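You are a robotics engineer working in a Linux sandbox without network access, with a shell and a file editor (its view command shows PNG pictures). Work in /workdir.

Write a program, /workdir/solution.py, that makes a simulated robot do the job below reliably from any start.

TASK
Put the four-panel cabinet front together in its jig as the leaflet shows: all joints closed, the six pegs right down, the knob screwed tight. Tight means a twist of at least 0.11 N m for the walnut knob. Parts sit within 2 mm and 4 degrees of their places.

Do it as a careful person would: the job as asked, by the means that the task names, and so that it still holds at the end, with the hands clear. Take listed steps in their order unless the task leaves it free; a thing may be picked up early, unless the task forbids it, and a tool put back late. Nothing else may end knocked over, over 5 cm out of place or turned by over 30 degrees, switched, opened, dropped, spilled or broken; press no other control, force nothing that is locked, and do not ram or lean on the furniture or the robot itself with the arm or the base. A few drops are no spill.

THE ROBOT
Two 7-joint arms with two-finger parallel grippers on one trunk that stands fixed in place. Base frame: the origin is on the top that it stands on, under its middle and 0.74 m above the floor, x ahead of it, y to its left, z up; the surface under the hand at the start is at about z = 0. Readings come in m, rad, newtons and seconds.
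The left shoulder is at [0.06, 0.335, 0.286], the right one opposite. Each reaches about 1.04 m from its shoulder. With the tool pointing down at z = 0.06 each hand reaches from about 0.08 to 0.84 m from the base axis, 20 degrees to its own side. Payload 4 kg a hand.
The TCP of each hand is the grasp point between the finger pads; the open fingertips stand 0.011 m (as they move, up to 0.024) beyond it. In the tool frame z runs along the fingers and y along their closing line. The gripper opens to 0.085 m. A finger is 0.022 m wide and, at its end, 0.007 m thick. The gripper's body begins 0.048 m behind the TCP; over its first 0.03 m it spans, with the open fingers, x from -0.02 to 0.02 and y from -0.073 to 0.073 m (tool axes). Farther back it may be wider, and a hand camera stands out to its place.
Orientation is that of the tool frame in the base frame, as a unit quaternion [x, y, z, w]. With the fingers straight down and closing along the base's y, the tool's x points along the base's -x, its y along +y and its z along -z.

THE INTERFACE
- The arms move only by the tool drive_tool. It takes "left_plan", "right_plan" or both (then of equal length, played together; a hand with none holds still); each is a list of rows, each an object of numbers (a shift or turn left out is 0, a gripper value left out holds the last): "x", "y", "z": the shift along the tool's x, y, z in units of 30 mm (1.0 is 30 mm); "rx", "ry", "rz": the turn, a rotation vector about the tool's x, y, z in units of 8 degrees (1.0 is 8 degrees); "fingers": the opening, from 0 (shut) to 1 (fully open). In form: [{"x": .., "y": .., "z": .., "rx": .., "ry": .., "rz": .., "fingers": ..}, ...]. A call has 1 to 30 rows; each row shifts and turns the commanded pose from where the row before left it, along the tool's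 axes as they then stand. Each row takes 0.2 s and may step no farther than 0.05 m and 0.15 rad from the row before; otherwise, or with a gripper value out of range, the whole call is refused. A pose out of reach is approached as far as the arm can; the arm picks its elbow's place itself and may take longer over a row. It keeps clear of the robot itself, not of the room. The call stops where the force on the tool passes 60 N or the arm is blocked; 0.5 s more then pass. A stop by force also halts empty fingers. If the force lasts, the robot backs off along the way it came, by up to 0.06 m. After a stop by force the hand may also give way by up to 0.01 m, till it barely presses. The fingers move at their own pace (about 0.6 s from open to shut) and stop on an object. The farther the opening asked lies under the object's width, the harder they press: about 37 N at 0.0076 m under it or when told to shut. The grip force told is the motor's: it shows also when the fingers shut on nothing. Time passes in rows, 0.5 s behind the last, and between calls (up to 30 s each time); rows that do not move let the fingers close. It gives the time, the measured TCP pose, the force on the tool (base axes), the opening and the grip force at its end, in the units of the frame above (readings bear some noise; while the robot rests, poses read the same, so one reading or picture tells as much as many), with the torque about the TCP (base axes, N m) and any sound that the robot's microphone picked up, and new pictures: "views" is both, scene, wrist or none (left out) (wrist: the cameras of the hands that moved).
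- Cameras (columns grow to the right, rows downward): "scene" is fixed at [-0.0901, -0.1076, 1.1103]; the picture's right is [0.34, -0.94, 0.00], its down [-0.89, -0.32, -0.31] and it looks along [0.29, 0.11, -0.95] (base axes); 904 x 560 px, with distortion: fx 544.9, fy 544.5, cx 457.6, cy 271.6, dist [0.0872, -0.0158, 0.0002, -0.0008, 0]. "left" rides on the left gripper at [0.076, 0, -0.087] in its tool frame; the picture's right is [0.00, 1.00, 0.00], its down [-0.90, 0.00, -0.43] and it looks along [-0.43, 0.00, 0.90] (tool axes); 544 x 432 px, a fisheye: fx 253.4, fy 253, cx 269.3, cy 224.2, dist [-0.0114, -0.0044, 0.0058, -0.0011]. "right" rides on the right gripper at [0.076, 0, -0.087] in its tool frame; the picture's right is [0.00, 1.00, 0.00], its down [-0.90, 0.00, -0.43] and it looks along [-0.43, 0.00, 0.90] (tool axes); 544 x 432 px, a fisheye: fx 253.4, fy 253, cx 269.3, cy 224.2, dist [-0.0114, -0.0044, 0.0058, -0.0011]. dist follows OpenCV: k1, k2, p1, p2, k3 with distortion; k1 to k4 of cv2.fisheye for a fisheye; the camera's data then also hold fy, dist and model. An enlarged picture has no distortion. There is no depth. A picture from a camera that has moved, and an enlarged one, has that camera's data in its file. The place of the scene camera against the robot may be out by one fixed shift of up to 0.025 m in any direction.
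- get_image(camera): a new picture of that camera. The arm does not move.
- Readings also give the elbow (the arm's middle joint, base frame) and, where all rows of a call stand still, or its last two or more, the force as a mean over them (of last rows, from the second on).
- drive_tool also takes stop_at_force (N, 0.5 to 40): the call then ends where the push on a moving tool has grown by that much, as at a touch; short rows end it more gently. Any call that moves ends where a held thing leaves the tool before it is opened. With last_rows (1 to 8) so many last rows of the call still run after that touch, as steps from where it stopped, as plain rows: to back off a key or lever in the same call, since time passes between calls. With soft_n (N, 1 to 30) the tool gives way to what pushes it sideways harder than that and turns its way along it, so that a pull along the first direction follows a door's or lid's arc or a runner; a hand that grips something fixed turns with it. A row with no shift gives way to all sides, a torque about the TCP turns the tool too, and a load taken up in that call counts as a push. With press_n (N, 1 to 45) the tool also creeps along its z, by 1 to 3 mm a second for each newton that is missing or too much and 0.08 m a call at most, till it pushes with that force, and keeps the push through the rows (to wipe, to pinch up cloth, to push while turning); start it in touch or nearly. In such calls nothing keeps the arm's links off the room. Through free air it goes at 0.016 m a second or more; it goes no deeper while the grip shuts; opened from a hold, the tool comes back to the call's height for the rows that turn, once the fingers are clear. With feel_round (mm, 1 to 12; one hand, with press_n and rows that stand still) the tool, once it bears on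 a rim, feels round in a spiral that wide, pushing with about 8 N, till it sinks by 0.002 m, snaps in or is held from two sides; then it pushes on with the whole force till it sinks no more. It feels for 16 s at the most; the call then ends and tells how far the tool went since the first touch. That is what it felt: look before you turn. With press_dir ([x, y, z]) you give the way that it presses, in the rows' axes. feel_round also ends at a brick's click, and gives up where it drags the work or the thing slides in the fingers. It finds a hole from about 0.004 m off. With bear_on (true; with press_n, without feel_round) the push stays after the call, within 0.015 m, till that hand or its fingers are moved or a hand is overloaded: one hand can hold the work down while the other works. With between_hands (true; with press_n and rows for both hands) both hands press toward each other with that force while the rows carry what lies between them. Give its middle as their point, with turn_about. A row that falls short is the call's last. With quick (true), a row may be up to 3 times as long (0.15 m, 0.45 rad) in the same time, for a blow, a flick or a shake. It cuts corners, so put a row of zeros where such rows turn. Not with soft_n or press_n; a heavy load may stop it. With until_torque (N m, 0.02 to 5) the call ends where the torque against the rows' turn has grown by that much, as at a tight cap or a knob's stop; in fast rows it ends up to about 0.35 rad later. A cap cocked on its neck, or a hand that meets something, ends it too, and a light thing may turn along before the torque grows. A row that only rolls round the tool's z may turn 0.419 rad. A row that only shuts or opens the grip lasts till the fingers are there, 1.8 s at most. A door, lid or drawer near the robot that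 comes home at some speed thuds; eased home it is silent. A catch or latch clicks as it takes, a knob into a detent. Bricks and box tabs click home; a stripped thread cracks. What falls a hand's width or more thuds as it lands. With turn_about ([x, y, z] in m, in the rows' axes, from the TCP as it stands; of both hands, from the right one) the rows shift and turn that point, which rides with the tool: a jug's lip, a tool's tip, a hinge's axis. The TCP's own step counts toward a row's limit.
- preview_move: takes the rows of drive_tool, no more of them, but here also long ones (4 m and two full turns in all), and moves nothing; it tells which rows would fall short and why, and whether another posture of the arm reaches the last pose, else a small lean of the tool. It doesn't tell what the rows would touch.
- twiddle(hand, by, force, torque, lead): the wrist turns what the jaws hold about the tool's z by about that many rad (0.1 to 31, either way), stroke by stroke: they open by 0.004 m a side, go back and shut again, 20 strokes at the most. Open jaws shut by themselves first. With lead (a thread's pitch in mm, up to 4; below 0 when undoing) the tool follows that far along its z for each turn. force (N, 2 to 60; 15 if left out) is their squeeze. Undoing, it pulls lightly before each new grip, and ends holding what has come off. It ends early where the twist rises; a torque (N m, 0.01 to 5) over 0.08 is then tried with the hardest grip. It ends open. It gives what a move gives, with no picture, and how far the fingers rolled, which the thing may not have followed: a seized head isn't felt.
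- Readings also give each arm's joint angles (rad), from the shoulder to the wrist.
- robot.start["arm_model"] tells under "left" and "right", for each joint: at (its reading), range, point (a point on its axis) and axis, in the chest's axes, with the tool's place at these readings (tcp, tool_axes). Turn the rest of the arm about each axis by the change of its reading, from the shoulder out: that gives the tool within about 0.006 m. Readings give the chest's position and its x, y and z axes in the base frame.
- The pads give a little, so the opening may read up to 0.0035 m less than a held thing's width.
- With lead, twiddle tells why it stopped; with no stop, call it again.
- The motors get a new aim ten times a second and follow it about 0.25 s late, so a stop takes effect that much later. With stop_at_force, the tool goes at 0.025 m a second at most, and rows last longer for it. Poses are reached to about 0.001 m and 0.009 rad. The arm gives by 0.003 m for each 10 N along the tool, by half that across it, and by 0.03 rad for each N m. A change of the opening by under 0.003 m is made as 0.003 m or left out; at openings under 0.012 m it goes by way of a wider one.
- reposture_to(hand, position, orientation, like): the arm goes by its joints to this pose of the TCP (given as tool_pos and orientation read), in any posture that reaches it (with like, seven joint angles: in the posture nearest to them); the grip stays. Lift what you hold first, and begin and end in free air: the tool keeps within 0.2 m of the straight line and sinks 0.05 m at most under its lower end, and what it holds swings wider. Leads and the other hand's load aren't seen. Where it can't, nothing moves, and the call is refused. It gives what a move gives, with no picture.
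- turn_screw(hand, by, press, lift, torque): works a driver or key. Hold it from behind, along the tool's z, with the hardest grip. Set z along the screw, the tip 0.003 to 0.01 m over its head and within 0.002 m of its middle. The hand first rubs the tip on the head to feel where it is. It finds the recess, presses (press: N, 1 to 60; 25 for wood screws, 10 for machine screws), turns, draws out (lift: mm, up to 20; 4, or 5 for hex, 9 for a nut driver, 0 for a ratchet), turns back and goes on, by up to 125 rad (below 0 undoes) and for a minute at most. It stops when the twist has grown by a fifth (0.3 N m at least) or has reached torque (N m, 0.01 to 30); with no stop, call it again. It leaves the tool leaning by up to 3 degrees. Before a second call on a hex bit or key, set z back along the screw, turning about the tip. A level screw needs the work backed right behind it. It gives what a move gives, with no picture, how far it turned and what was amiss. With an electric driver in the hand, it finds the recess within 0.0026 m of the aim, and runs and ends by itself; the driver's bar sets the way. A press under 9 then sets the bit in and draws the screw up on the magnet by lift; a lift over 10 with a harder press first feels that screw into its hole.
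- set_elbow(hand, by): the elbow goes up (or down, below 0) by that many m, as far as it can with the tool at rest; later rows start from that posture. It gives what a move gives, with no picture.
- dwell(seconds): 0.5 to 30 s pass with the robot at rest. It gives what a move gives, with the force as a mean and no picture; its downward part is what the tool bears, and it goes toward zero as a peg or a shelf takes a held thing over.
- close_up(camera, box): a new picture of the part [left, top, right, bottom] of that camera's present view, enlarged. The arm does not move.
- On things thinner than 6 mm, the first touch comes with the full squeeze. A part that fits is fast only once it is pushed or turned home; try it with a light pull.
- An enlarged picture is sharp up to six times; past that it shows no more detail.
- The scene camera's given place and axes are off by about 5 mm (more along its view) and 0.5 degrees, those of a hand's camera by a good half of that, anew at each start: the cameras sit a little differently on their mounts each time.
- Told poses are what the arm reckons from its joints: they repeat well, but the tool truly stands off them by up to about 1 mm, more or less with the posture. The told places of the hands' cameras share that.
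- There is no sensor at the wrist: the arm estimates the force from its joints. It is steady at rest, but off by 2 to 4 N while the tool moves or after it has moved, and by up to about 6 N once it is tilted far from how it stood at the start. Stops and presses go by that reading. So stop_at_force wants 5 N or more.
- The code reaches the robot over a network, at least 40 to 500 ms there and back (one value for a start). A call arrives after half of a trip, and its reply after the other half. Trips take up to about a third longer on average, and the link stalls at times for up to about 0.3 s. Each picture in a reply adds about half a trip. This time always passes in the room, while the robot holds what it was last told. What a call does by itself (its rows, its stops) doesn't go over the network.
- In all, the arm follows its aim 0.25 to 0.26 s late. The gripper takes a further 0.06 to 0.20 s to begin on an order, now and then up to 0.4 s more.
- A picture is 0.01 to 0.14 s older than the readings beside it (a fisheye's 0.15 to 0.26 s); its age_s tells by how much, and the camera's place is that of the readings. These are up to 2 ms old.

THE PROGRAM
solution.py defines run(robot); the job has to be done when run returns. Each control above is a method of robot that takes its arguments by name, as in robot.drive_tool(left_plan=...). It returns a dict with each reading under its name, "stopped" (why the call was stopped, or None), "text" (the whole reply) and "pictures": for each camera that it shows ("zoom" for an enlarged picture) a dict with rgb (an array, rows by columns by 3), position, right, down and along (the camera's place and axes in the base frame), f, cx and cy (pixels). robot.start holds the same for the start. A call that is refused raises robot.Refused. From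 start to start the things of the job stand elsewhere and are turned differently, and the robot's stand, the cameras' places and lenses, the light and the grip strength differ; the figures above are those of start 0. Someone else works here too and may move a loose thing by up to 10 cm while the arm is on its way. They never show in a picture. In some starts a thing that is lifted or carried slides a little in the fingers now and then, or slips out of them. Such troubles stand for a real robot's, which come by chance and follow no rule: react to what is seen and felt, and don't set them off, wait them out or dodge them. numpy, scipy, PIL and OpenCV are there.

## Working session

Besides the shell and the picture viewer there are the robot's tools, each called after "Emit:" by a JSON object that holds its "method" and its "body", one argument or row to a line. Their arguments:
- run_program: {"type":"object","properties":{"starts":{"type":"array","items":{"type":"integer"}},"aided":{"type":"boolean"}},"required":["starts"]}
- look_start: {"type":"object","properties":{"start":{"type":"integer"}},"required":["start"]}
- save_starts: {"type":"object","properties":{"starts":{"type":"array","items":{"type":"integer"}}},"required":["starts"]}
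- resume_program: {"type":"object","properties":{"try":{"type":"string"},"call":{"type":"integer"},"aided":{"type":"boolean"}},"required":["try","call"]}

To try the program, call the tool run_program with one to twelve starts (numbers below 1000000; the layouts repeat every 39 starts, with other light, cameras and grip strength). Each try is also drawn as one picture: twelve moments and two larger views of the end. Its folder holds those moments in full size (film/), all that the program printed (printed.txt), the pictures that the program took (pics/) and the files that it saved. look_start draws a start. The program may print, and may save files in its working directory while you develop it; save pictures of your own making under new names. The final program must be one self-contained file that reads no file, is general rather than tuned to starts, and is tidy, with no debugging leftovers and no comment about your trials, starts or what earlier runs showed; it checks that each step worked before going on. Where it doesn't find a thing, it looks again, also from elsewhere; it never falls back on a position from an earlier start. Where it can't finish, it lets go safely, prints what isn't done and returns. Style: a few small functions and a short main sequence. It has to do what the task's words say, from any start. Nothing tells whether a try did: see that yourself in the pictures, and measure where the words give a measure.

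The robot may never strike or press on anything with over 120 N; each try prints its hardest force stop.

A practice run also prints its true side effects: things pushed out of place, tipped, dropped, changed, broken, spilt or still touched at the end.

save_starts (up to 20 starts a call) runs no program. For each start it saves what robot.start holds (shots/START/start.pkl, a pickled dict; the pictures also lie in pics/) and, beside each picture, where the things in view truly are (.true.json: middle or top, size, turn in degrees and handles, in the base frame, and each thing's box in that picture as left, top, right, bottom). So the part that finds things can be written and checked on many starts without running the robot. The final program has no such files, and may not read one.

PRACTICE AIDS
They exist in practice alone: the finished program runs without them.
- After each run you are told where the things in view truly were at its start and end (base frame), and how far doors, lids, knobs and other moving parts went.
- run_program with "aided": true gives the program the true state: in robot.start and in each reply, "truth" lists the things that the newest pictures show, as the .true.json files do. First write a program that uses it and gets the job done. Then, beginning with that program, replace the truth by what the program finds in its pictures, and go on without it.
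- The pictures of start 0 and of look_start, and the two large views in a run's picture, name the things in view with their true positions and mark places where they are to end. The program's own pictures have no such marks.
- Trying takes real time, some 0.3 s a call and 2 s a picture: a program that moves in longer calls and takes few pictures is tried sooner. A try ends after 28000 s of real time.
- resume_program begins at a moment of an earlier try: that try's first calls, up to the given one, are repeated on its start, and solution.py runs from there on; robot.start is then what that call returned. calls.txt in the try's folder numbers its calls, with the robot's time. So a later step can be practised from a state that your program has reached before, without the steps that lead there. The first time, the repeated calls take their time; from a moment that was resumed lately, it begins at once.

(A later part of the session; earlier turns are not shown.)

```bash
cd /workdir && cat src/b_world.py src/c_view.py
```

```text
# ---------------------------------------------------------------- the things and the room

BOARD, PEG_FOOT = 12., 14.
SHAPES = {
    'stile': [((-138, 138), (-16, 16), (0, 20))],
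    'rail': [((-53, 53), (-16, 16), (0, 20)), ((-73, 73), (-9, 9), (6, 14))],
    'muntin': [((-40.8, 40.8), (-11, 11), (0, 20)), ((-46.5, 46.5), (-5, 5), (6, 14))],
    'panel': [((-46.3, 46.3), (-26.25, 26.25), (6.3, 14)), ((-30.5, 30.5), (-11, 11), (0, 19))],
    'knob': [((-14, 14), (-14, 14), (0, 29.5))],
    'peg': [((-4, 4), (-4, 4), (0, 42))],
    'fallen peg': [((-21, 21), (-4, 4), (0, 6))],
    'rack': [((-104.5, 104.5), (-20, 20), (0, 24))],
    'jig': [((-86.5, 147), (-157.5, 157.5), (0, BOARD)), ((126, 147), (-157.5, 157.5), (0, 29)),
            ((101, 126), (138.5, 157.5), (0, 22)), ((101, 126), (-157.5, -138.5), (0, 22)),
            ((6, 47.5), (130.4, 162), (0, 22)), ((6, 47.5), (-162, -130.4), (0, 22))],
}
HOLES = {'stile': [(-114, 5, 20), (0, 5, 20), (114, 5, 20)], 'rail': [(-64, 0, 14), (64, 0, 14)]}
ROUND = ('knob', 'peg')
TILTS = (0, 12, -12, 25, -25, 40, -40, 52, -52)
STUD = (-57, -3, 20)
SCREWS = np.array([(x, y, 12.7) for x in (-76.4, 76.4) for y in (-146.8, 146.8)])
DOWN = pose(tilt=180)
OVERHEAD = [box(pose(), (-2000, 2000), (-2000, 2000), (0, 56))]


@dataclass(eq=False)
class Part:
    kind: str
    frame: np.ndarray = None
    name: str = ''
    fitted: bool = False

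    def boxes(self):
        stud = [box(self.frame @ pose(*STUD), (-3, 3), (-3, 3), (0, 8))] if self.name == 'knob stile' else []
        return [box(self.frame, *spans) for spans in SHAPES[self.kind]] + stud

    def corners(self):
        spans = zip(np.min(SHAPES[self.kind], (0, 2)), np.max(SHAPES[self.kind], (0, 2)))
        return carry(self.frame, list(itertools.product(*spans)))


@dataclass
class Bench:
    """All that is known of the workplace."""
    robot: object
    arms: list
    jig: Part = None
    leaflet: np.ndarray = None
    parts: list = field(default_factory=list)

    def other(self, arm):
        return self.arms[arm is self.arms[0]]

    def named(self, name):
        return next(part for part in self.parts if name in (part.name, part.kind))

    def loose(self, *names):
        return [part for part in self.parts if not part.fitted and (part.name in names or part.kind in names)]

    def room(self):
        """Boxes for the bench top, the trunk, the walls and the leaflet's stand."""
        jig, far = self.jig.frame, 2000
        return [box(pose(), (-far, far), (-far, far), (-far, -1)), box(pose(), (-110, 46), (-46, 46), (0, 120)),
                box(pose(tilt=-15), (-200, 30), (-60, 60), (150, 1000)), box(jig, (-far, far), (-far, -598), (0, far)),
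                box(jig, (425, far), (-far, far), (0, far)), box(self.leaflet, (-8, 335), (-214, 214), (-300, 0))]

    def things(self, but=None):
        return [b for part in [self.jig] + self.parts if part is not but and part.frame is not None for b in part.boxes()]


# ---------------------------------------------------------------- moving through free air

def rest_pose(bench, arm):
    """High up at the arm's own side, out of the other arm's way."""
    y = 560 if arm.side > 0 else min(bench.jig.frame[1, 3] - 420, -320)
    return pose(380, y, 400, 180 + np.degrees(np.arctan2(y - arm.shoulder[1], 320)), 25) @ DOWN


def parked(bench, arm):
    return norm(between(arm.aim, rest_pose(bench, arm))[0]) < 30


def making_way(bench, arm):
    """Balls round an arm as it stands while the other one works, larger ones if its posture there is still open."""
    if parked(bench, arm):
        return arm.balls(arm.joints)
    return arm.balls(next(arm.postures(rest_pose(bench, arm)))) + [0, 0, 0, 40]


def clearances(bench, arm, path, opening, boxes, neighbour, load=()):
    """The room to spare, in all postures of a path, to the boxes, the other arm, the arm itself and the arms' columns."""
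    balls = np.array([arm.balls(joints, opening, load) for joints in path])
    flat, hand = balls.reshape(-1, 4), balls[:, len(arm.LINK_BALLS):]
    guarded = hand + [0, 0, 0, 18] * (hand[..., 3:] > 10)
    return np.array([np.min(box_gaps(flat, bench.room() + boxes) - flat[:, 3] / 4), ball_gap(flat, neighbour) - 20,
                     ball_gap(hand, balls[:, :4]) - 8, ball_gap(flat, bench.other(arm).column) - 8,
                     ball_gap(guarded, np.vstack([arm.column for arm in bench.arms])) - 8])


def joint_line(a, b):
    return list(np.linspace(a, b, int(np.abs(b - a).max() / .04) + 2))


def thinned(start, poses):
    """As few of the poses as rows of allowed length need."""
    kept = [start]
    for this, ahead in zip(poses, poses[1:]):
        shift, turn = between(kept[-1], ahead)
        if norm(shift) > 48 or norm(turn) > .145:
            kept.append(this)
    return kept[1:] + poses[-1:]


def ways(arm, start, goal):
    """Ways between two postures, each as the postures to go through, the most direct first."""
    yield [start, goal]
    yield [start, *(next(arm.postures(pose(z=90) @ arm.tool(q)), q) for q in (start, goal)), goal]
    for swing in np.random.default_rng(0).normal(size=(60, 7)) * np.linspace(.15, .6, 60)[:, None]:
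        yield [start, np.clip((start + goal) / 2 + swing - [0, .2, 0, .1, 0, 0, 0], *arm.limits.T), goal]


def workable(bench, arm, joints, work, opening, boxes, neighbour):
    """Whether the arm, from this posture, can go straight through the poses of the work."""
    path = arm.follow(joints, straight(arm.tool(joints), *work, step=15))
    return (path is not None and clearances(bench, arm, path[:1], 85, OVERHEAD, neighbour).min() > 0
            and clearances(bench, arm, path, opening, boxes, neighbour).min() > 0)


def reachable(bench, arm, target, work=(), opening=85., boxes=OVERHEAD):
    neighbour = making_way(bench, bench.other(arm))
    return any(workable(bench, arm, joints, work, opening, boxes, neighbour) for joints in arm.postures(target))


def move(bench, arm, target, work=(), opening=85., boxes=OVERHEAD):
    """Takes the hand to the target, into a posture from which the work can follow with that opening among the boxes."""
    other = bench.other(arm)
    neighbour, width = other.balls(other.joints), arm.opening if arm.load else 85
    least = np.clip(clearances(bench, arm, [arm.joints], width, OVERHEAD, neighbour, arm.load) - 2, [-4, -15, -8, -8, -15], 0)

    def clear(path):
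        return np.all(clearances(bench, arm, path, width, OVERHEAD, neighbour, arm.load) > least)

    if np.abs(arm.aim - target).max() < 4 and norm(between(arm.aim, target)[1]) < .03 and workable(bench, arm, arm.joints, work, opening, boxes, neighbour):
        return
    for goal in arm.postures(target):
        if not workable(bench, arm, goal, work, opening, boxes, neighbour):
            continue
        for way in ways(arm, arm.joints, goal):
            line = [joints for a, b in zip(way, way[1:]) for joints in joint_line(a, b)[1:]]
            if not clear(line[::-2]):
                continue
            poses = thinned(arm.aim, [arm.tool(joints) for joints in line] + [target])
            path, fingers = arm.follow(arm.joints, poses), [] if arm.load else [85]
            if path and abs(path[-1][2] - goal[2]) < 1 and clear(path[1:]) and workable(bench, arm, path[-1], work, opening, boxes, neighbour):
                arrived = arm.drive(poses, *fingers)
            else:
                arrived = all(arm.reposture(joints) for joints in way[1:]) and arm.drive([target], *fingers)
            if not arrived:
                raise Trouble(f'the {arm.name} arm was stopped on its way: {arm.reply["stopped"]}')
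            return
    raise Trouble(f'the {arm.name} arm has no clear way')


def park(bench, arm):
    if not parked(bench, arm):
        move(bench, arm, rest_pose(bench, arm))


def travel(bench, arm, target, *demands):
    """Like move, with the other arm making way first."""
    park(bench, bench.other(arm))
    move(bench, arm, target, *demands)


def awkwardness(bench, arm, tool):
    """A measure of how ill a pose suits an arm: far off, with a twisted wrist, only after a change of arms, or failed before."""
    out = tool[:2, 3] - arm.shoulder[:2]
    twist = wrapped(yaw_of(tool) - 180 - np.degrees(np.arctan2(out[1], out[0])))
    failures = sum(np.all(np.abs(tool - failed) < [.1, .1, .1, 10]) for failed in arm.mishaps)
    return max(norm(out) - 450, 0) / 120 + (twist / 130) ** 2 + .7 * parked(bench, arm) + 10 * failures


# ---------------------------------------------------------------- pictures

MOUNT = pose(76.2, 0, -87, tilt=-25.47) @ pose(yaw=90)


def grid(frame, x, y, z, step):
    """Points of a flat patch in a frame; rows run along its x and columns along its y."""
    xs, ys = (np.arange(low, high + step / 2, step) for low, high in (x, y))
    return carry(frame, np.stack(np.broadcast_arrays(xs[:, None], ys, float(z)), axis=-1))


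def around(points, margin):
    """The corners of a level square round each of the points."""
    return np.reshape(points, (-1, 1, 3)) + grid(pose(), (-margin, margin), (-margin, margin), 0, 2 * margin).reshape(-1, 3)


def project(lens, points):
    """The pixels of points given in the camera's frame."""
    off_axis = np.maximum(norm(points[..., :2], axis=-1, keepdims=True), 1e-9)
    angle = np.arctan2(off_axis, points[..., 2:])
    if lens.get('model') == 'fisheye':
        radius = angle * np.polyval([*lens['dist'][::-1], 1], angle ** 2)
    else:
        radius = np.tan(np.minimum(angle, 1.5))
    return points[..., :2] / off_axis * radius * [lens['f'], lens.get('fy', lens['f'])] + [lens['cx'], lens['cy']]


def crossed(eye, points, boxes):
    """Which of the sight lines from the eye to the points pass through one of the boxes."""
    hit = np.zeros(points.shape[:-1], bool)
    for frame, half in boxes:
        start = carry(inv(frame), eye)
        rays = carry(inv(frame), points) - start + 1e-9
        near, far = (-half * np.sign(rays) - start) / rays, (half * np.sign(rays) - start) / rays
        hit |= np.maximum(near.max(-1), 0) < np.minimum(far.min(-1), 1)
    return hit


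def in_sight(tool, points, opening, blockers):
    """Which points the camera of a hand at this pose sees, past its own fingers and the blocking balls."""
    rays = carry(inv(tool), points) - MOUNT[:3, 3]
    ranges = norm(rays, axis=-1, keepdims=True)
    _, down, along = np.moveaxis(rays / ranges @ MOUNT[:3, :3], -1, 0)
    seen = (along > .48) & (down > -.73)
    for x, last, inner in ((14, finger_reach(opening) + 3, 3), (-12, finger_reach(opening) + 3, 3), (20, -10, 22), (20, -31, 50)):
        share = (x - MOUNT[0, 3]) / np.minimum(rays[..., 0], -1e-6)
        y, z = np.abs(rays[..., 1] * share) - opening / 2, MOUNT[2, 3] + rays[..., 2] * share
        seen &= ~((share < 1) & (z < last) & (y > -inner) & (y < 26 - z / 2))
    middles = carry(inv(tool), blockers[:, :3]) - MOUNT[:3, 3]
    along = rays / ranges @ middles.T
    near = np.sum(middles ** 2, axis=1) - along ** 2 < (blockers[:, 3] + 4) ** 2
    return seen & ~np.any(near & (along > 0) & (along < ranges), axis=-1)


class View:
    """A hand camera's picture with the pose that it was taken from."""

    def __init__(self, bench, arm, picture):
        other = bench.other(arm)
        balls = np.vstack([arm.column, arm.balls(arm.joints)[:6], other.column, other.balls(other.joints)])
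        self.arm, self.picture, self.opening, self.blockers = arm, picture, arm.opening, balls[balls[:, 3] > 10]
        self.tool, self.camera = arm.measured, arm.measured @ arm.mount

    def pixels(self, points):
        return project(self.picture, carry(inv(self.camera), points))

    def rgb(self, points):
        """Red, green and blue at a two-dimensional array of points."""
        image = self.picture['rgb'].astype(np.float32)
        return np.moveaxis(cv2.remap(image, self.pixels(points).astype(np.float32), None, cv2.INTER_LINEAR), -1, 0)

    def colours(self, points):
        """Brightness, warmth and greenness, on a logarithmic scale so that shade leaves the last two alone."""
        red, green, blue = np.log(self.rgb(points) + 6)
        return np.array([(red + green + blue) / 3, red - blue, green - (red + blue) / 2])

    def sees(self, points):
        pixels = self.pixels(points)
        inside = np.all((pixels > 1) & (pixels < np.array(self.picture['rgb'].shape[1::-1]) - 2), axis=-1)
        return inside & in_sight(self.tool, points, self.opening, self.blockers)


def look(bench, arm, points=None):
    """A new picture: the whole view, or enlarged to the given points and what lies round them."""
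    if points is None:
        return View(bench, arm, bench.robot.get_image(camera=arm.name)['pictures'][arm.name])
    lens = bench.robot.start['pictures'][arm.name]
    pixels = project(lens, carry(inv(arm.measured @ arm.mount), around(points, 16))).reshape(-1, 2)
    size = np.array(lens['rgb'].shape[1::-1])
    low = np.clip(pixels.min(0), 0, size - 40).astype(int)
    high = np.clip(pixels.max(0), low + 40, size).astype(int)
    return View(bench, arm, bench.robot.close_up(camera=arm.name, box=[*low.tolist(), *high.tolist()])['pictures']['zoom'])


def camera_at(eye, yaw, tilt=0.):
    """The tool pose that puts the hand's camera at the place eye."""
    return pose(*eye, yaw, tilt) @ DOWN @ pose(*-MOUNT[:3, 3])


def look_at(bench, points, eyes, enlarged=True):
    """A picture of the points from the first of the places eyes that a camera can get to and see them from, or None."""
    blockers = np.vstack([arm.column for arm in bench.arms])
    for eye in eyes:
        open_view = ~crossed(np.array(eye), points, bench.room()[1:])
        choices = [(arm, camera_at(eye, yaw)) for arm in bench.arms for yaw in range(0, 360, 30)]
        for arm, tool in sorted(choices, key=lambda choice: awkwardness(bench, *choice)):
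            if np.mean(open_view & in_sight(tool, points, 85, blockers)) > .8 and reachable(bench, arm, tool):
                travel(bench, arm, tool)
                return look(bench, arm, points if enlarged else None)
    return None
```

```bash
cd /workdir && cat src/d_find.py
```

```text
# ---------------------------------------------------------------- finding things on the bench

MAP_X, MAP_Y, MAP_STEP = (-30, 750), (-840, 750), 3.
MATERIAL = {'jig': 'dark', 'rack': 'dark', 'stile': 'pine', 'rail': 'pine', 'muntin': 'pine', 'panel': 'walnut', 'knob': 'walnut',
            'fallen peg': 'wood'}
LEAFLET_MARKS = [((15, 72), (-168, -86), -1), ((30, 70), (-8, 60), -1), ((12, 70), (-74, -40), 1),
                 ((12, 72), (-204, -180), 1), ((55, 80), (72, 95), 1), ((0, 6), (-170, 60), 1)]


def soft(value, width):
    return np.clip(value / width, -1, 1)


def material_maps(bench, views):
    """For each material a map of the bench: 1 where it lies, -1 where it does not, 0 where nothing was seen."""
    points, total, weights = grid(pose(), MAP_X, MAP_Y, 17, MAP_STEP), 0, 1e-30
    for view in views:
        eye, seen = view.camera[:3, 3], view.sees(points)
        if bench.jig:
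            seen &= ~crossed(eye, points, bench.room()[1:]) & (carry(inv(bench.jig.frame), points)[..., 1] < 595)
        colours, ranges, glare = view.colours(points), norm(points - eye, axis=-1), view.rgb(points).max(0) > 243
        top = np.median(colours[:, seen & ~glare & (colours[0] > np.percentile(colours[0, seen & ~glare], 70) - .4)], axis=1)
        weight = seen * np.where(glare, .03, 1) * (eye[2] / ranges) ** 6 / ranges ** 2
        total, weights, view.arm.tint = total + weight * (colours - top[:, None, None]), weights + weight, top[1]
    bright, warm, green = (cv2.GaussianBlur(layer, (0, 0), .6) for layer in total / weights)
    wood, walnut = soft(warm - .11, .06), soft(-green - .015 - (bright + .1) / 30, .015)
    maps = {'pine': np.minimum(wood, -walnut), 'walnut': np.minimum(wood, walnut),
            'wood': wood, 'dark': soft(2 * np.maximum(warm - .1, 0) - bright - 1, .2)}
    return {name: (layer * (weights > 1e-20)).astype(np.float32) for name, layer in maps.items()}


def footprint(kind, points, margin=0.):
    """Which points, given in a part's frame, lie in its outline from above."""
    x, y = points[..., 0], points[..., 1]
    if kind == 'knob':
        return np.hypot(x, y) < 14 + margin
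    return np.any([(x > a - margin) & (x < b + margin) & (y > c - margin) & (y < d + margin)
                   for (a, b), (c, d), _ in SHAPES[kind]], axis=0)


def covered(part, margin=0.):
    return footprint(part.kind, grid(inv(part.frame), MAP_X, MAP_Y, 0, MAP_STEP), margin)


def best_match(layer, kind):
    """The place on a map that looks most like the outline of this kind of thing, and how much (1 at best)."""
    reach = MAP_STEP * ((np.hypot(*np.abs(SHAPES[kind]).max((0, 2))[:2]) + 12) // MAP_STEP)
    best = -1, None
    for yaw in {'knob': [0], 'jig': range(-12, 13, 2), 'stile': range(0, 180, 2), 'rack': range(0, 180, 2)}.get(kind, range(0, 180, 4)):
        points = grid(pose(yaw=-yaw), (-reach, reach), (-reach, reach), 0, MAP_STEP)
        inner, outer = footprint(kind, points), footprint(kind, points, 11) & ~footprint(kind, points, 2)
        scores = cv2.filter2D(layer, -1, (inner / inner.sum() - outer / outer.sum()) / 2, borderType=cv2.BORDER_CONSTANT)
        _, score, _, (column, row) = cv2.minMaxLoc(scores)
        if score > best[0]:
            best = score, pose(MAP_X[0] + row * MAP_STEP, MAP_Y[0] + column * MAP_STEP, 0, yaw)
    return best


def find_jig(bench, views):
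    """Finds the jig roughly in the hands' first pictures, or else from farther back."""
    for arm in bench.arms + [None]:
        score, frame = best_match(material_maps(bench, views)['dark'], 'jig')
        if score > .5:
            return Part('jig', frame)
        if arm:
            arm.drive(straight(arm.aim, pose(-60, 0, 50) @ arm.aim))
            views.append(look(bench, arm))
    raise Trouble('the jig is not to be seen')


def find_leaflet(bench, views):
    """The plane of the leaflet that leans behind the jig, found by the two dark drawings at its foot."""
    patches = [(grid(pose(), up, across, 0, 8).reshape(-1, 3), sign) for up, across, sign in LEAFLET_MARKS]
    marks, signs = np.vstack([p for p, _ in patches]), np.concatenate([[sign] * len(p) for p, sign in patches])
    best = np.array([226., 0, 0])
    for steps in ([0], range(-200, 201, 10), [0]), (range(-24, 25, 8), (-8, 0, 8), range(-9, 10, 3)):
        guesses = best + list(itertools.product(*steps))
        frames = [bench.jig.frame @ pose(x, y, 7, yaw, -60) for x, y, yaw in guesses]
        points, scores = np.array([carry(frame, marks) for frame in frames]), 0
        for view in views:
            bright, seen = view.colours(points)[0], view.sees(points)
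            scores = scores + np.sum(soft(bright - np.log(np.percentile(view.picture['rgb'], 80)) + .4, .25) * signs * seen, axis=1)
        best = guesses[np.argmax(scores)]
    return frames[np.argmax(scores)]


def ground(bench, place):
    """The height of what a part lies on at this place: the bench, the jig or the work."""
    boxes = [b for other in [bench.jig] + bench.parts if other is bench.jig or other.fitted for b in other.boxes()]
    return max([0] + [frame[2, 3] + half[2] for frame, half in boxes if np.all(np.abs(carry(inv(frame), place))[:2] < half[:2])])


def find_parts(bench, views, wanted=None):
    """Seeks the wanted part and all that are no longer where they were; returns those that it could not find."""
    maps = material_maps(bench, views)
    parts = [part for part in bench.parts if part.kind in MATERIAL]
    sought = [part for part in parts if part is wanted or part.frame is None
              or not part.fitted and maps[MATERIAL[part.kind]][covered(part)].mean() < -.2]
    maps['dark'][covered(bench.jig, 5)] = -1
    missing = []
    for part in sorted(parts, key=lambda part: part in sought):
        if part in sought:
            score, frame = best_match(maps[MATERIAL[part.kind]], part.kind)
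            if score < .55:
                missing.append(part)
                continue
            part.frame, part.name = pose(z=ground(bench, frame[:3, 3])) @ frame, ''
        for layer in maps.values():
            layer[covered(part, 5)] = -1
    return missing


def looks(bench, arm, stations, points=None):
    """Pictures with the hand's camera at or over each of the stations (x, y, z, yaw) that it can get to."""
    for x, y, z, yaw in stations:
        tool = next((t for t in (camera_at((x, y, z + up), yaw) for up in (0, 60)) if reachable(bench, arm, t)), None)
        if tool is not None:
            travel(bench, arm, tool)
            yield look(bench, arm, points)


def survey(bench, arm, shift=0.):
    """Pictures of the arm's half of the bench."""
    y = bench.jig.frame[1, 3]
    stations = [(x + shift, y + arm.side * (out - shift), 370, 180) for x, out in ((600, 360), (350, 360), (290, 60))]
    return list(looks(bench, arm, stations))


def screw_sightings(view, jig, reach=20):
    """The jig's screws that a picture shows, each as (number, its line of sight in the camera's frame)."""
    radii = norm(grid(pose(), (-6, 6), (-6, 6), 0, .25), axis=-1)
    ring = cv2.GaussianBlur(((radii > 1.6) & (radii < 3.6)).astype(np.float32), (0, 0), 2)
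    for number, screw in enumerate(SCREWS):
        points = grid(jig @ pose(*screw), (-reach - 6, reach + 6), (-reach - 6, reach + 6), 0, .25)
        scores = cv2.matchTemplate(view.rgb(points).mean(0), ring, cv2.TM_CCOEFF_NORMED)
        _, score, _, (column, row) = cv2.minMaxLoc(scores)
        patch = points[row:row + 49:24, column:column + 49:24]
        if score > .6 and view.sees(patch).all():
            yield number, carry(inv(view.camera), patch[1, 1])


def calibrate(bench, arm):
    """Finds how the hand's camera truly sits, and where the jig is, from the jig's screws seen from several sides."""
    jig, sightings = bench.jig.frame, []
    stations = (10, -20, 290, 270), (30, -30, 220, 225), (0, 0, 200, 180), (110, -60, 300, 180), (30, 30, 220, 135), (10, 20, 290, 90)
    stations = [(*carry(jig, (x, y * arm.side, z)), yaw * arm.side) for x, y, z, yaw in stations]
    for view in looks(bench, arm, stations, carry(jig, SCREWS * [1.1, 1.05, 1])):
        sightings += [(view.tool, *sighting) for sighting in screw_sightings(view, jig)]
    if len(sightings) < 12:
        raise Trouble("the jig's screws are not to be seen")

    def misses(guess):
        mount, screws = arm.mount @ rigid(guess[:3], guess[3:6] / 100), carry(jig @ pose(*guess[6:]), SCREWS)
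        seen = [(carry(inv(tool @ mount), screws[number]), line) for tool, number, line in sightings]
        return np.r_[np.ravel([(point - line * point[2] / line[2])[:2] for point, line in seen]), guess[:6] / 20, guess[8] * 3]

    found = least_squares(misses, np.zeros(10), loss='soft_l1', f_scale=.3).x
    arm.mount = arm.mount @ rigid(found[:3], found[3:6] / 100)
    arm.jig = bench.jig.frame = jig @ pose(*found[6:])
```

```bash
cd /workdir && cat src/e_measure.py src/f_handle.py
```

```text
# ---------------------------------------------------------------- measuring a part from close by

def circle(x, y, z, radius, sense):
    """Edge points round a circle, as rows of (x, y, z, normal x, normal y)."""
    angles = np.linspace(0, 2 * np.pi, 24, endpoint=False)
    return [(x + radius * c, y + radius * s, z, sense * c, sense * s) for c, s in zip(np.cos(angles), np.sin(angles))]


def outline(kind):
    """Edge points round a part's top faces, their normals pointing off the wood."""
    if kind in ROUND:
        return np.array(circle(0, 0, 25, 13.9, 1) if kind == 'knob' else circle(0, 0, 40, 4, 1))
    edges = []
    for (_, length), (_, width), (_, top) in SHAPES[kind]:
        for sign in (-1, 1):
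            edges += [(x, sign * width, top, 0, sign) for x in np.linspace(2 - length, length - 2, 36)]
            edges += [(sign * length, y, top, sign, 0) for y in np.linspace(1.5 - width, width - 1.5, 14)]
    return np.array(edges)


def visible_edges(bench, view, part):
    """The edge points that stand free in the picture, with a last column: 1 if something dark lies behind them."""
    eye, edges = view.camera[:3, 3], outline(part.kind)
    beside = carry(part.frame, edges[:, :3] + np.c_[1.5 * edges[:, 3:], np.zeros(len(edges))])
    behind = eye + (beside - eye) * eye[2] / (eye[2] - beside[:, 2:])
    board, *blocks = bench.jig.boxes()
    others = [b for other in bench.parts if other is not part and other.kind not in ('rack', 'peg', 'fallen peg') for b in other.boxes()]
    if part.kind in ROUND:
        free = np.sum((carry(inv(part.frame), eye) - edges[:, :3])[:, :2] * edges[:, 3:], axis=1) < 5
    else:
        free = ~crossed(eye, behind, part.boxes() + others + blocks)
    dark = crossed(eye, behind, [board]) & (part.kind not in ROUND)
    edges = np.c_[edges, dark][free]
    if part.name or part.kind == 'rail':
        holes = np.array([(*edge, 1) for hole in HOLES.get(part.kind, []) for edge in circle(*hole, 4.5, -1)]).reshape(-1, 6)
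        edges = np.vstack([edges, holes[~crossed(eye, carry(part.frame, holes[:, :3] + [0, 0, .5]), part.boxes() + others)]])
    points = carry(part.frame, edges[:, :3])
    return edges[view.sees(around(points, 3)).all(1) & ~crossed(eye, points, bench.room()[1:])]


def contrasts(view, frames, edges, gap):
    """For each frame and edge point, how much more like wood the picture is just inside the edge than just outside."""
    steps = np.c_[gap * edges[:, 3:5], np.zeros(len(edges))]
    sides = []
    for points in (edges[:, :3] - steps, edges[:, :3] + steps):
        red, _, blue = view.rgb(points @ frames[:, :3, :3].transpose(0, 2, 1) + frames[:, None, :3, 3])
        sides.append(np.where(edges[:, 5], red / 3, np.clip(red - blue * np.exp(view.arm.tint), -5, 35)))
    return sides[0] - sides[1]


def measure(bench, view, part, reach=12.):
    """Moves the part's frame to where the picture shows its edges. False, and no change, if they are not there."""
    before = part.frame
    for step, count in ((reach / 6, 6), (.7, 3), (.2, 4)):
        edges = visible_edges(bench, view, part)
        if len(edges) < 8:
            part.frame = before
            return False
        middle = edges[:, :2].mean(0)
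        turns = np.arange(-3, 4) * np.degrees(step / np.ptp(edges[:, 0]) * 2) if np.ptp(edges[:, 0]) > 30 else [0]
        moves = np.array(list(itertools.product(*[np.arange(-count, count + 1) * step] * 2, turns)))
        frames = part.frame @ np.array([pose(*middle + (x, y), 0, yaw) for x, y, yaw in moves]) @ pose(*-middle)
        scores = contrasts(view, frames, edges, max(step, .5)).mean(1) - norm(moves, axis=1) / step * .01
        part.frame = frames[np.argmax(scores)]
    clear = contrasts(view, part.frame[None], edges, 1.2)[0] > 6
    groups = np.abs(edges[:, 3]) > .7, np.abs(edges[:, 4]) > .7
    if clear.mean() > .55 and all(clear[group].mean() > .55 for group in groups if group.sum() > 5):
        return True
    part.frame = before
    return False


def find_hole(view, place, reach=4.):
    """Where the picture shows the rim of the peg hole that should be near the place."""
    offsets = grid(pose(), (-reach, reach), (-reach, reach), 0, .15).reshape(-1, 3)
    rim = np.array([(*edge, 1) for edge in circle(0, 0, 0, 4.5, -1)])
    scores = contrasts(view, np.array([pose(*place + offset) for offset in offsets]), rim, .6).mean(1)
    return place + offsets[np.argmax(scores)]


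def find_stud(view, place):
    """Where the picture is brassiest near the place of the stud's foot, and by how much it stands out."""
    points = grid(pose(*place), (-8, 8), (-8, 8), 4, .25)
    warm = cv2.GaussianBlur(view.colours(points)[1], (0, 0), 2)
    warm -= np.median(warm)
    return points[warm > warm.max() / 2].mean(0) - [0, 0, 4], warm.max()


def overhead_of(part, offsets):
    """Places for a camera, from offsets (along, across, up) in a part's frame."""
    return [carry(part.frame, offset) for offset in offsets]


def stile_marks(bench, stile):
    """Turns the stile's frame so that y points to its holes' side, and tells how much its top shows of a brass stud."""
    places = [(x, y, z) for z in (260, 340) for x in (0, 60, -60) for y in (0, 80, -80)]
    view = look_at(bench, stile.corners(), overhead_of(stile, places))
    if view is None or not measure(bench, view, stile):
        raise Lost(stile, 'is not where it was seen')
    sides = [stile.frame, stile.frame @ pose(yaw=180)]
    stile.frame = min(sides, key=lambda frame: sum(view.colours(grid(frame @ pose(*hole), (-2, 2), (-2, 2), 0, .5))[0].mean()
                                                   for hole in HOLES['stile']))
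    return find_stud(view, carry(stile.frame, STUD))[1]


def is_grooved(bench, rail, side):
    """Whether a dark band runs along that side face of a rail, or None if no camera can see it."""
    places = [(x, side * y, z) for y, z in ((170, 190), (210, 260), (130, 220)) for x in (0, 90, -90, 170, -170)]
    view = look_at(bench, rail.corners(), overhead_of(rail, places))
    if view is None:
        return None
    if not measure(bench, view, rail):
        raise Lost(rail, 'is not where it was seen')
    face = rail.frame @ pose(0, 16 * side) @ rigid((0, 0, 0), (np.pi / 2, 0, 0))
    bright = np.median(view.colours(grid(face, (-46, 46), (0, 20), 0, .5))[0], axis=0)
    return bright[32:38].mean() - bright[19:27].mean() > .25


def find_pegs(bench):
    """Looks which of the rack's sockets hold a peg; a loose peg that is not there has fallen and is still to be found."""
    rack = bench.named('rack')
    sockets = [Part('peg', rack.frame @ pose(x, 0, 8)) for x in np.arange(-87.5, 88, 35)]
    places = [(x, y, z) for z in (260, 340) for y in (0, 80, -80) for x in (0, 60, -60)]
    view = look_at(bench, np.vstack([peg.corners() for peg in sockets]), overhead_of(rack, places))
    standing = [peg.frame for peg in sockets if view is None or measure(bench, view, peg)]
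    for peg in sorted(bench.loose('peg', 'fallen peg'), key=lambda peg: peg.kind != 'peg'):
        peg.kind, peg.frame = ('peg', standing.pop()) if standing else ('fallen peg', None if peg.kind == 'peg' else peg.frame)


def identify(bench):
    """Tells the stiles apart, and the rails, and which of their sides are grooved, with no more looks than that takes."""
    stiles = [part for part in bench.parts if part.kind == 'stile' and not part.name]
    for stile, _ in sorted(((stile, stile_marks(bench, stile)) for stile in stiles), key=lambda pair: pair[1]):
        stile.name = 'knob stile' if any(part.name == 'plain stile' for part in bench.parts) else 'plain stile'
    rails = [part for part in bench.parts if part.kind == 'rail']
    sides = {'middle rail': [(1, -1)], 'end rail': [(1,)], '': [(1, -1), (1,), (-1,)]}
    cases = [case for case in itertools.product(*(sides[rail.name] for rail in rails)) if sum(map(len, case)) == 4]
    for (number, rail), side in itertools.product(enumerate(rails), (1, -1)):
        if len({side in case[number] for case in cases}) > 1:
            grooved = is_grooved(bench, rail, side)
            cases = [case for case in cases if grooved in (None, side in case[number])]
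    if len(cases) > 1:
        raise Trouble("the rails' grooves are not to be seen")
    for rail, grooved in zip(rails, cases[0]):
        rail.name, rail.frame = ('end rail', 'middle rail')[len(grooved) - 1], rail.frame @ pose(yaw=180 * (grooved[0] < 0))


# ---------------------------------------------------------------- taking and setting down

@dataclass(eq=False)
class Hold:
    """How an arm works on a part: the tool's pose in the part's frame, and the opening that it comes down with."""
    arm: Arm
    grip: np.ndarray
    opening: float


def width_of(part):
    return 2. * SHAPES[part.kind][0][1][1]


def grip_pose(width, along, tip, yaw, tilt):
    """The tool's pose in a part's frame with the fingers' lowest corner at the height tip."""
    return pose(along, 0, tip + 11 * abs(np.sin(np.radians(tilt))), yaw, tilt) @ DOWN @ pose(z=-finger_reach(width))


def grips(part, tilts=TILTS):
    """The ways to take a part, each as (cost, grip, opening)."""
    alongs = {'stile': (0, 30, -30, 70, -70, 105, -105), 'rail': (0, 20, -20, 38, -38), 'muntin': (0, 25, -25),
              'panel': (0, 28, -28), 'fallen peg': (8, -8)}
    tips = {'rail': (4, 12), 'peg': (27,), 'fallen peg': (.5,), 'knob': (11,)}.get(part.kind, (3.5,))
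    yaws, width = range(0, 360, 30) if part.kind in ROUND else (0, 180), width_of(part)
    return [(abs(along) / 35 + abs(tilt) / 12 + (tilt < -20) + .1 * tips.index(tip), grip_pose(width, along, tip, yaw, tilt), width + 10)
            for along in alongs.get(part.kind, (0,)) for tip in tips for yaw in yaws for tilt in tilts]


def approach(tool):
    """The poses that lead down to a grip: hovering, just above it, and at it."""
    return [pose(z=26) @ tool @ pose(z=-74), pose(z=26) @ tool, tool]


def course(hold, frames):
    """The poses of a hand that comes down at the first of the frames, goes through them and leaves from the last."""
    tools = [frame @ hold.grip for frame in frames]
    return approach(tools[0]) + (tools[1:] + approach(tools[-1])[1::-1] if tools[1:] else [])


def can_do(bench, part, hold, frames):
    """Whether the hand can come down on the part at the first of the frames and go with it through the others."""
    above, *work = course(hold, frames)
    boxes, balls = bench.things(but=part), hand_balls(hold.opening)
    fits = all(np.all(box_gaps(np.c_[carry(tool, balls[:, :3]), balls[:, 3]], boxes + bench.room()) > balls[:, 3] / 4) for tool in work[1:len(frames) + 1])
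    return fits and reachable(bench, hold.arm, above, work, hold.opening, boxes)


def holds(bench, choices, frames):
    """The chosen grips with either arm, each as (cost of work at these frames, hold), the cheapest first."""
    costed = [(cost + sum(awkwardness(bench, arm, frame @ grip) for frame in frames), Hold(arm, grip, opening))
              for cost, grip, opening in choices for arm in bench.arms]
    return sorted(costed, key=lambda pair: pair[0])


def plan_work(bench, part, choices, frames):
    """The cheapest hold that goes with the part through the frames."""
    for _, hold in holds(bench, choices, frames[-1:]):
        if can_do(bench, part, hold, frames):
            return hold
    raise Trouble(f'no hand can get at the {part.kind}')


def plan_carry(bench, part, goals, tilts=TILTS):
    """The cheapest (cost, hold, goal) that takes the part to one of the goals, or None."""
    choices = [(cost + awkwardness(bench, hold.arm, goal @ hold.grip), hold, goal)
               for cost, hold in holds(bench, grips(part, tilts), [part.frame]) for goal in goals]
    can_take = functools.cache(lambda hold: can_do(bench, part, hold, [part.frame]))
    return next(((cost, hold, goal) for cost, hold, goal in sorted(choices, key=lambda choice: choice[0])
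                 if can_take(hold) and can_do(bench, part, hold, [goal])), None)


def room_round(bench, part, frame):
    """The gap that the part, lying at this frame, would have to all else on the bench."""
    boxes = bench.things(but=part) + bench.room()[1:] + [box(pose(*arm.shoulder[:2]), (-45, 45), (-45, 45), (0, 300)) for arm in bench.arms]
    edge = carry(frame, outline(part.kind)[:, :3])
    return box_gaps(np.c_[edge, np.zeros(len(edge))], boxes).min()


def free_spots(bench, part):
    """Frames on the bare bench where the part could lie for a while, the nearest to the jig first."""
    spots = grid(bench.jig.frame, (-200, 300), (-520, 520), 0, 40).reshape(-1, 3)
    for spot in sorted(spots, key=lambda spot: norm(spot - bench.jig.frame[:3, 3])):
        yield from (frame for frame in (pose(*spot[:2], 0, yaw) for yaw in range(0, 360, 45)) if room_round(bench, part, frame) > 25)


def takes(bench, part, frame):
    """The holds that can take the part if it lies at this frame, the cheapest first."""
    return (hold for _, hold in holds(bench, grips(part), [frame]) if can_do(bench, part, hold, [frame]))


def plan_detour(bench, part, goals, tilts=TILTS):
    """A (hold, spot) that takes the part to a spot from which another hold takes it to one of the goals."""
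    possible = list(itertools.islice(takes(bench, part, part.frame), 4))
    for spot in free_spots(bench, part) if possible else ():
        hold = next((hold for hold in possible if can_do(bench, part, hold, [spot])), None)
        before, part.frame = part.frame, spot
        onward = hold and plan_carry(bench, part, goals, tilts[:1])
        part.frame = before
        if onward:
            return hold, spot
    return None


def touches(part, height, alongs=(0,)):
    """The ways to set the lowest point of the shut fingers at a height over a part's middle line, each as (cost, grip, opening)."""
    return [(abs(along) / 20 + abs(tilt) / 12, pose(along, 0, height, yaw, tilt) @ DOWN @ pose(9 * np.sign(tilt), 0, -finger_reach(0)), 0)
            for along in alongs for yaw in range(0, 360, 30) for tilt in TILTS]


def plan_drag(bench, part):
    """A (hold, frame): fingertips on the part's top that draw it to a frame where a hand can grip it."""
    length, _, top = np.max(SHAPES[part.kind], (0, 2))
    least = min(room_round(bench, part, part.frame) - 1, 5)
    for distance in (70, 120):
        tracks = [[pose(*carry(pose(yaw=yaw), (share * distance, 0, 0))) @ part.frame for share in (.1, .4, .7, 1)] for yaw in range(0, 360, 30)]
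        for track in sorted(tracks, key=lambda track: -room_round(bench, part, track[-1])):
            if all(room_round(bench, part, frame) > least for frame in track) and all(any(takes(bench, part, frame)) for frame in track[2:]):
                for _, hold in holds(bench, touches(part, top + 2, (0, length / 2, -length / 2)), [part.frame]):
                    if can_do(bench, part, hold, [part.frame, track[-1]]):
                        return hold, track[-1]
    raise Trouble(f'no hand can get at the {part.kind}')


def hover(bench, part, hold, frames):
    """Brings the hand over the first of the frames, ready for work at them."""
    above, *work = course(hold, frames)
    travel(bench, hold.arm, above, work, hold.opening, bench.things(but=part))


def check_place(bench, arm, part):
    """Measures the part from where the hand hovers."""
    if not measure(bench, look(bench, arm, part.corners()), part):
        raise Lost(part, 'is not where it was thought to be')


def come_down(part, hold):
    """Takes the hovering hand down to the part."""
    arm, (_, above, at) = hold.arm, approach(part.frame @ hold.grip)
    if not (arm.drive(straight(arm.aim, above), hold.opening) and norm(between(above, arm.measured)[0]) < 6 and arm.feel(at)):
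        arm.mishaps.append(at)
        raise Lost(part, 'or something else was in the way of the fingers')


def take(part, hold):
    """Comes down on the part and shuts the fingers on it."""
    arm = hold.arm
    come_down(part, hold)
    arm.set_fingers(0)
    if not -4 < arm.opening - width_of(part) < 2:
        raise Lost(part, 'was not between the fingers')


def let_go(arm, opening):
    """Opens the fingers so far, takes the hand up from its work, and opens it wide."""
    arm.drive([arm.aim] + straight(arm.aim, *approach(arm.aim)[1::-1]), opening, opening, opening, 85)


def go(arm, *stations):
    if not arm.drive(straight(arm.aim, *stations, step=25)) or arm.opening < 3:
        raise Trouble(f'the {arm.name} arm was stopped: {arm.reply["stopped"]}')


def set_down(part, hold, goal):
    """Lowers the part, which is held over the goal, and lets it go."""
    go(hold.arm, pose(z=22) @ goal @ hold.grip)
    hold.arm.feel(goal @ hold.grip, force=15)
    part.frame = goal
    let_go(hold.arm, hold.opening)


def set_aside(bench, part, hold):
    """Lays the held part on a free spot of the bench."""
    go(hold.arm, pose(z=max(150 - hold.arm.aim[2, 3], 0)) @ hold.arm.aim)
    for spot in free_spots(bench, part):
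        if can_do(bench, part, hold, [spot]):
            hover(bench, part, hold, [spot])
            return set_down(part, hold, spot)


def check_held(part, arm):
    """A part that has slipped out of the fingers is to be sought under the hand."""
    if arm.opening < width_of(part) - 5 or 'left the tool' in (arm.reply['stopped'] or ''):
        part.kind, part.frame = {'peg': 'fallen peg'}.get(part.kind, part.kind), pose(*arm.measured[:2, 3])
        raise Lost(part, 'slipped out of the fingers')


@contextlib.contextmanager
def carrying(bench, part, hold):
    """Watches over a part in the air, and sets it aside after trouble."""
    arm, (length, width, height) = hold.arm, np.max(SHAPES[part.kind], (0, 2))
    middles = [(x, 0, height / 2) for x in np.linspace(width - length, length - width, int(length / 12) + 1)]
    arm.load = [(*middle, min(width, 16)) for middle in carry(inv(hold.grip), middles)]
    try:
        yield
    except Trouble:
        check_held(part, arm)
        with contextlib.suppress(Trouble):
            set_aside(bench, part, hold)
        check_held(part, arm)
        raise
    finally:
        arm.load = []


def bring(bench, part, hold, goal):
    """Takes the part from where it lies and holds it high over the goal."""
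    hover(bench, part, hold, [part.frame])
    check_place(bench, hold.arm, part)
    take(part, hold)
    with carrying(bench, part, hold):
        go(hold.arm, *approach(hold.arm.aim)[1::-1])
        hover(bench, part, hold, [goal])


def shift(bench, part, hold, goal):
    """Takes the part from where it lies and sets it down at the goal."""
    bring(bench, part, hold, goal)
    with carrying(bench, part, hold):
        set_down(part, hold, goal)


def drag(bench, part, hold, end):
    """Draws the part along the bench under the fingertips; it has to be found again after that."""
    hover(bench, part, hold, [part.frame, end])
    check_place(bench, hold.arm, part)
    come_down(part, hold)
    hold.arm.feel(*(pose(z=-5) @ frame @ hold.grip for frame in (part.frame, end)), force=30)
    let_go(hold.arm, 0)
    part.frame = end
    raise Lost(part, 'had to be drawn within reach')


def plan_fetch(bench, part, goals, tilts=TILTS):
    """The (hold, goal) that carries the part to one of the goals, after moving it to a better spot if that is needed."""
    plan = plan_carry(bench, part, goals, tilts)
    if plan is None:
        detour = plan_detour(bench, part, goals, tilts)
        if detour is None:
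            drag(bench, part, *plan_drag(bench, part))
        shift(bench, part, *detour)
        plan = plan_carry(bench, part, goals, tilts)
    if plan is None:
        raise Trouble(f'no hand can carry the {part.kind} to its place')
    return plan[1:]


def handiest(bench, parts, goals):
    """Of parts that are alike, the one that is easiest to carry to the goals."""
    return min(parts, key=lambda part: (plan_carry(bench, part, goals) or [np.inf])[0])


def relocate(bench, part):
    """Seeks a part that is not where it was thought to be: from above that place, then over the whole bench."""
    place = part.frame[:3, 3]
    near = look_at(bench, place[None], [place + (x, y, 340) for x, y in ((0, 0), (80, 0), (80, 100), (80, -100))], False)
    views = [near] if near else []
    if part.kind == 'peg':
        find_parts(bench, views, bench.named('rack'))
        find_pegs(bench)
    for shift in (0, 50, None):
        missing = find_parts(bench, views, part) if views else [part]
        if not missing:
            return
        if shift is not None:
            views += [view for arm in bench.arms for view in survey(bench, arm, shift)]
    raise Trouble(f'a {missing[0].kind} is not to be found')
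```

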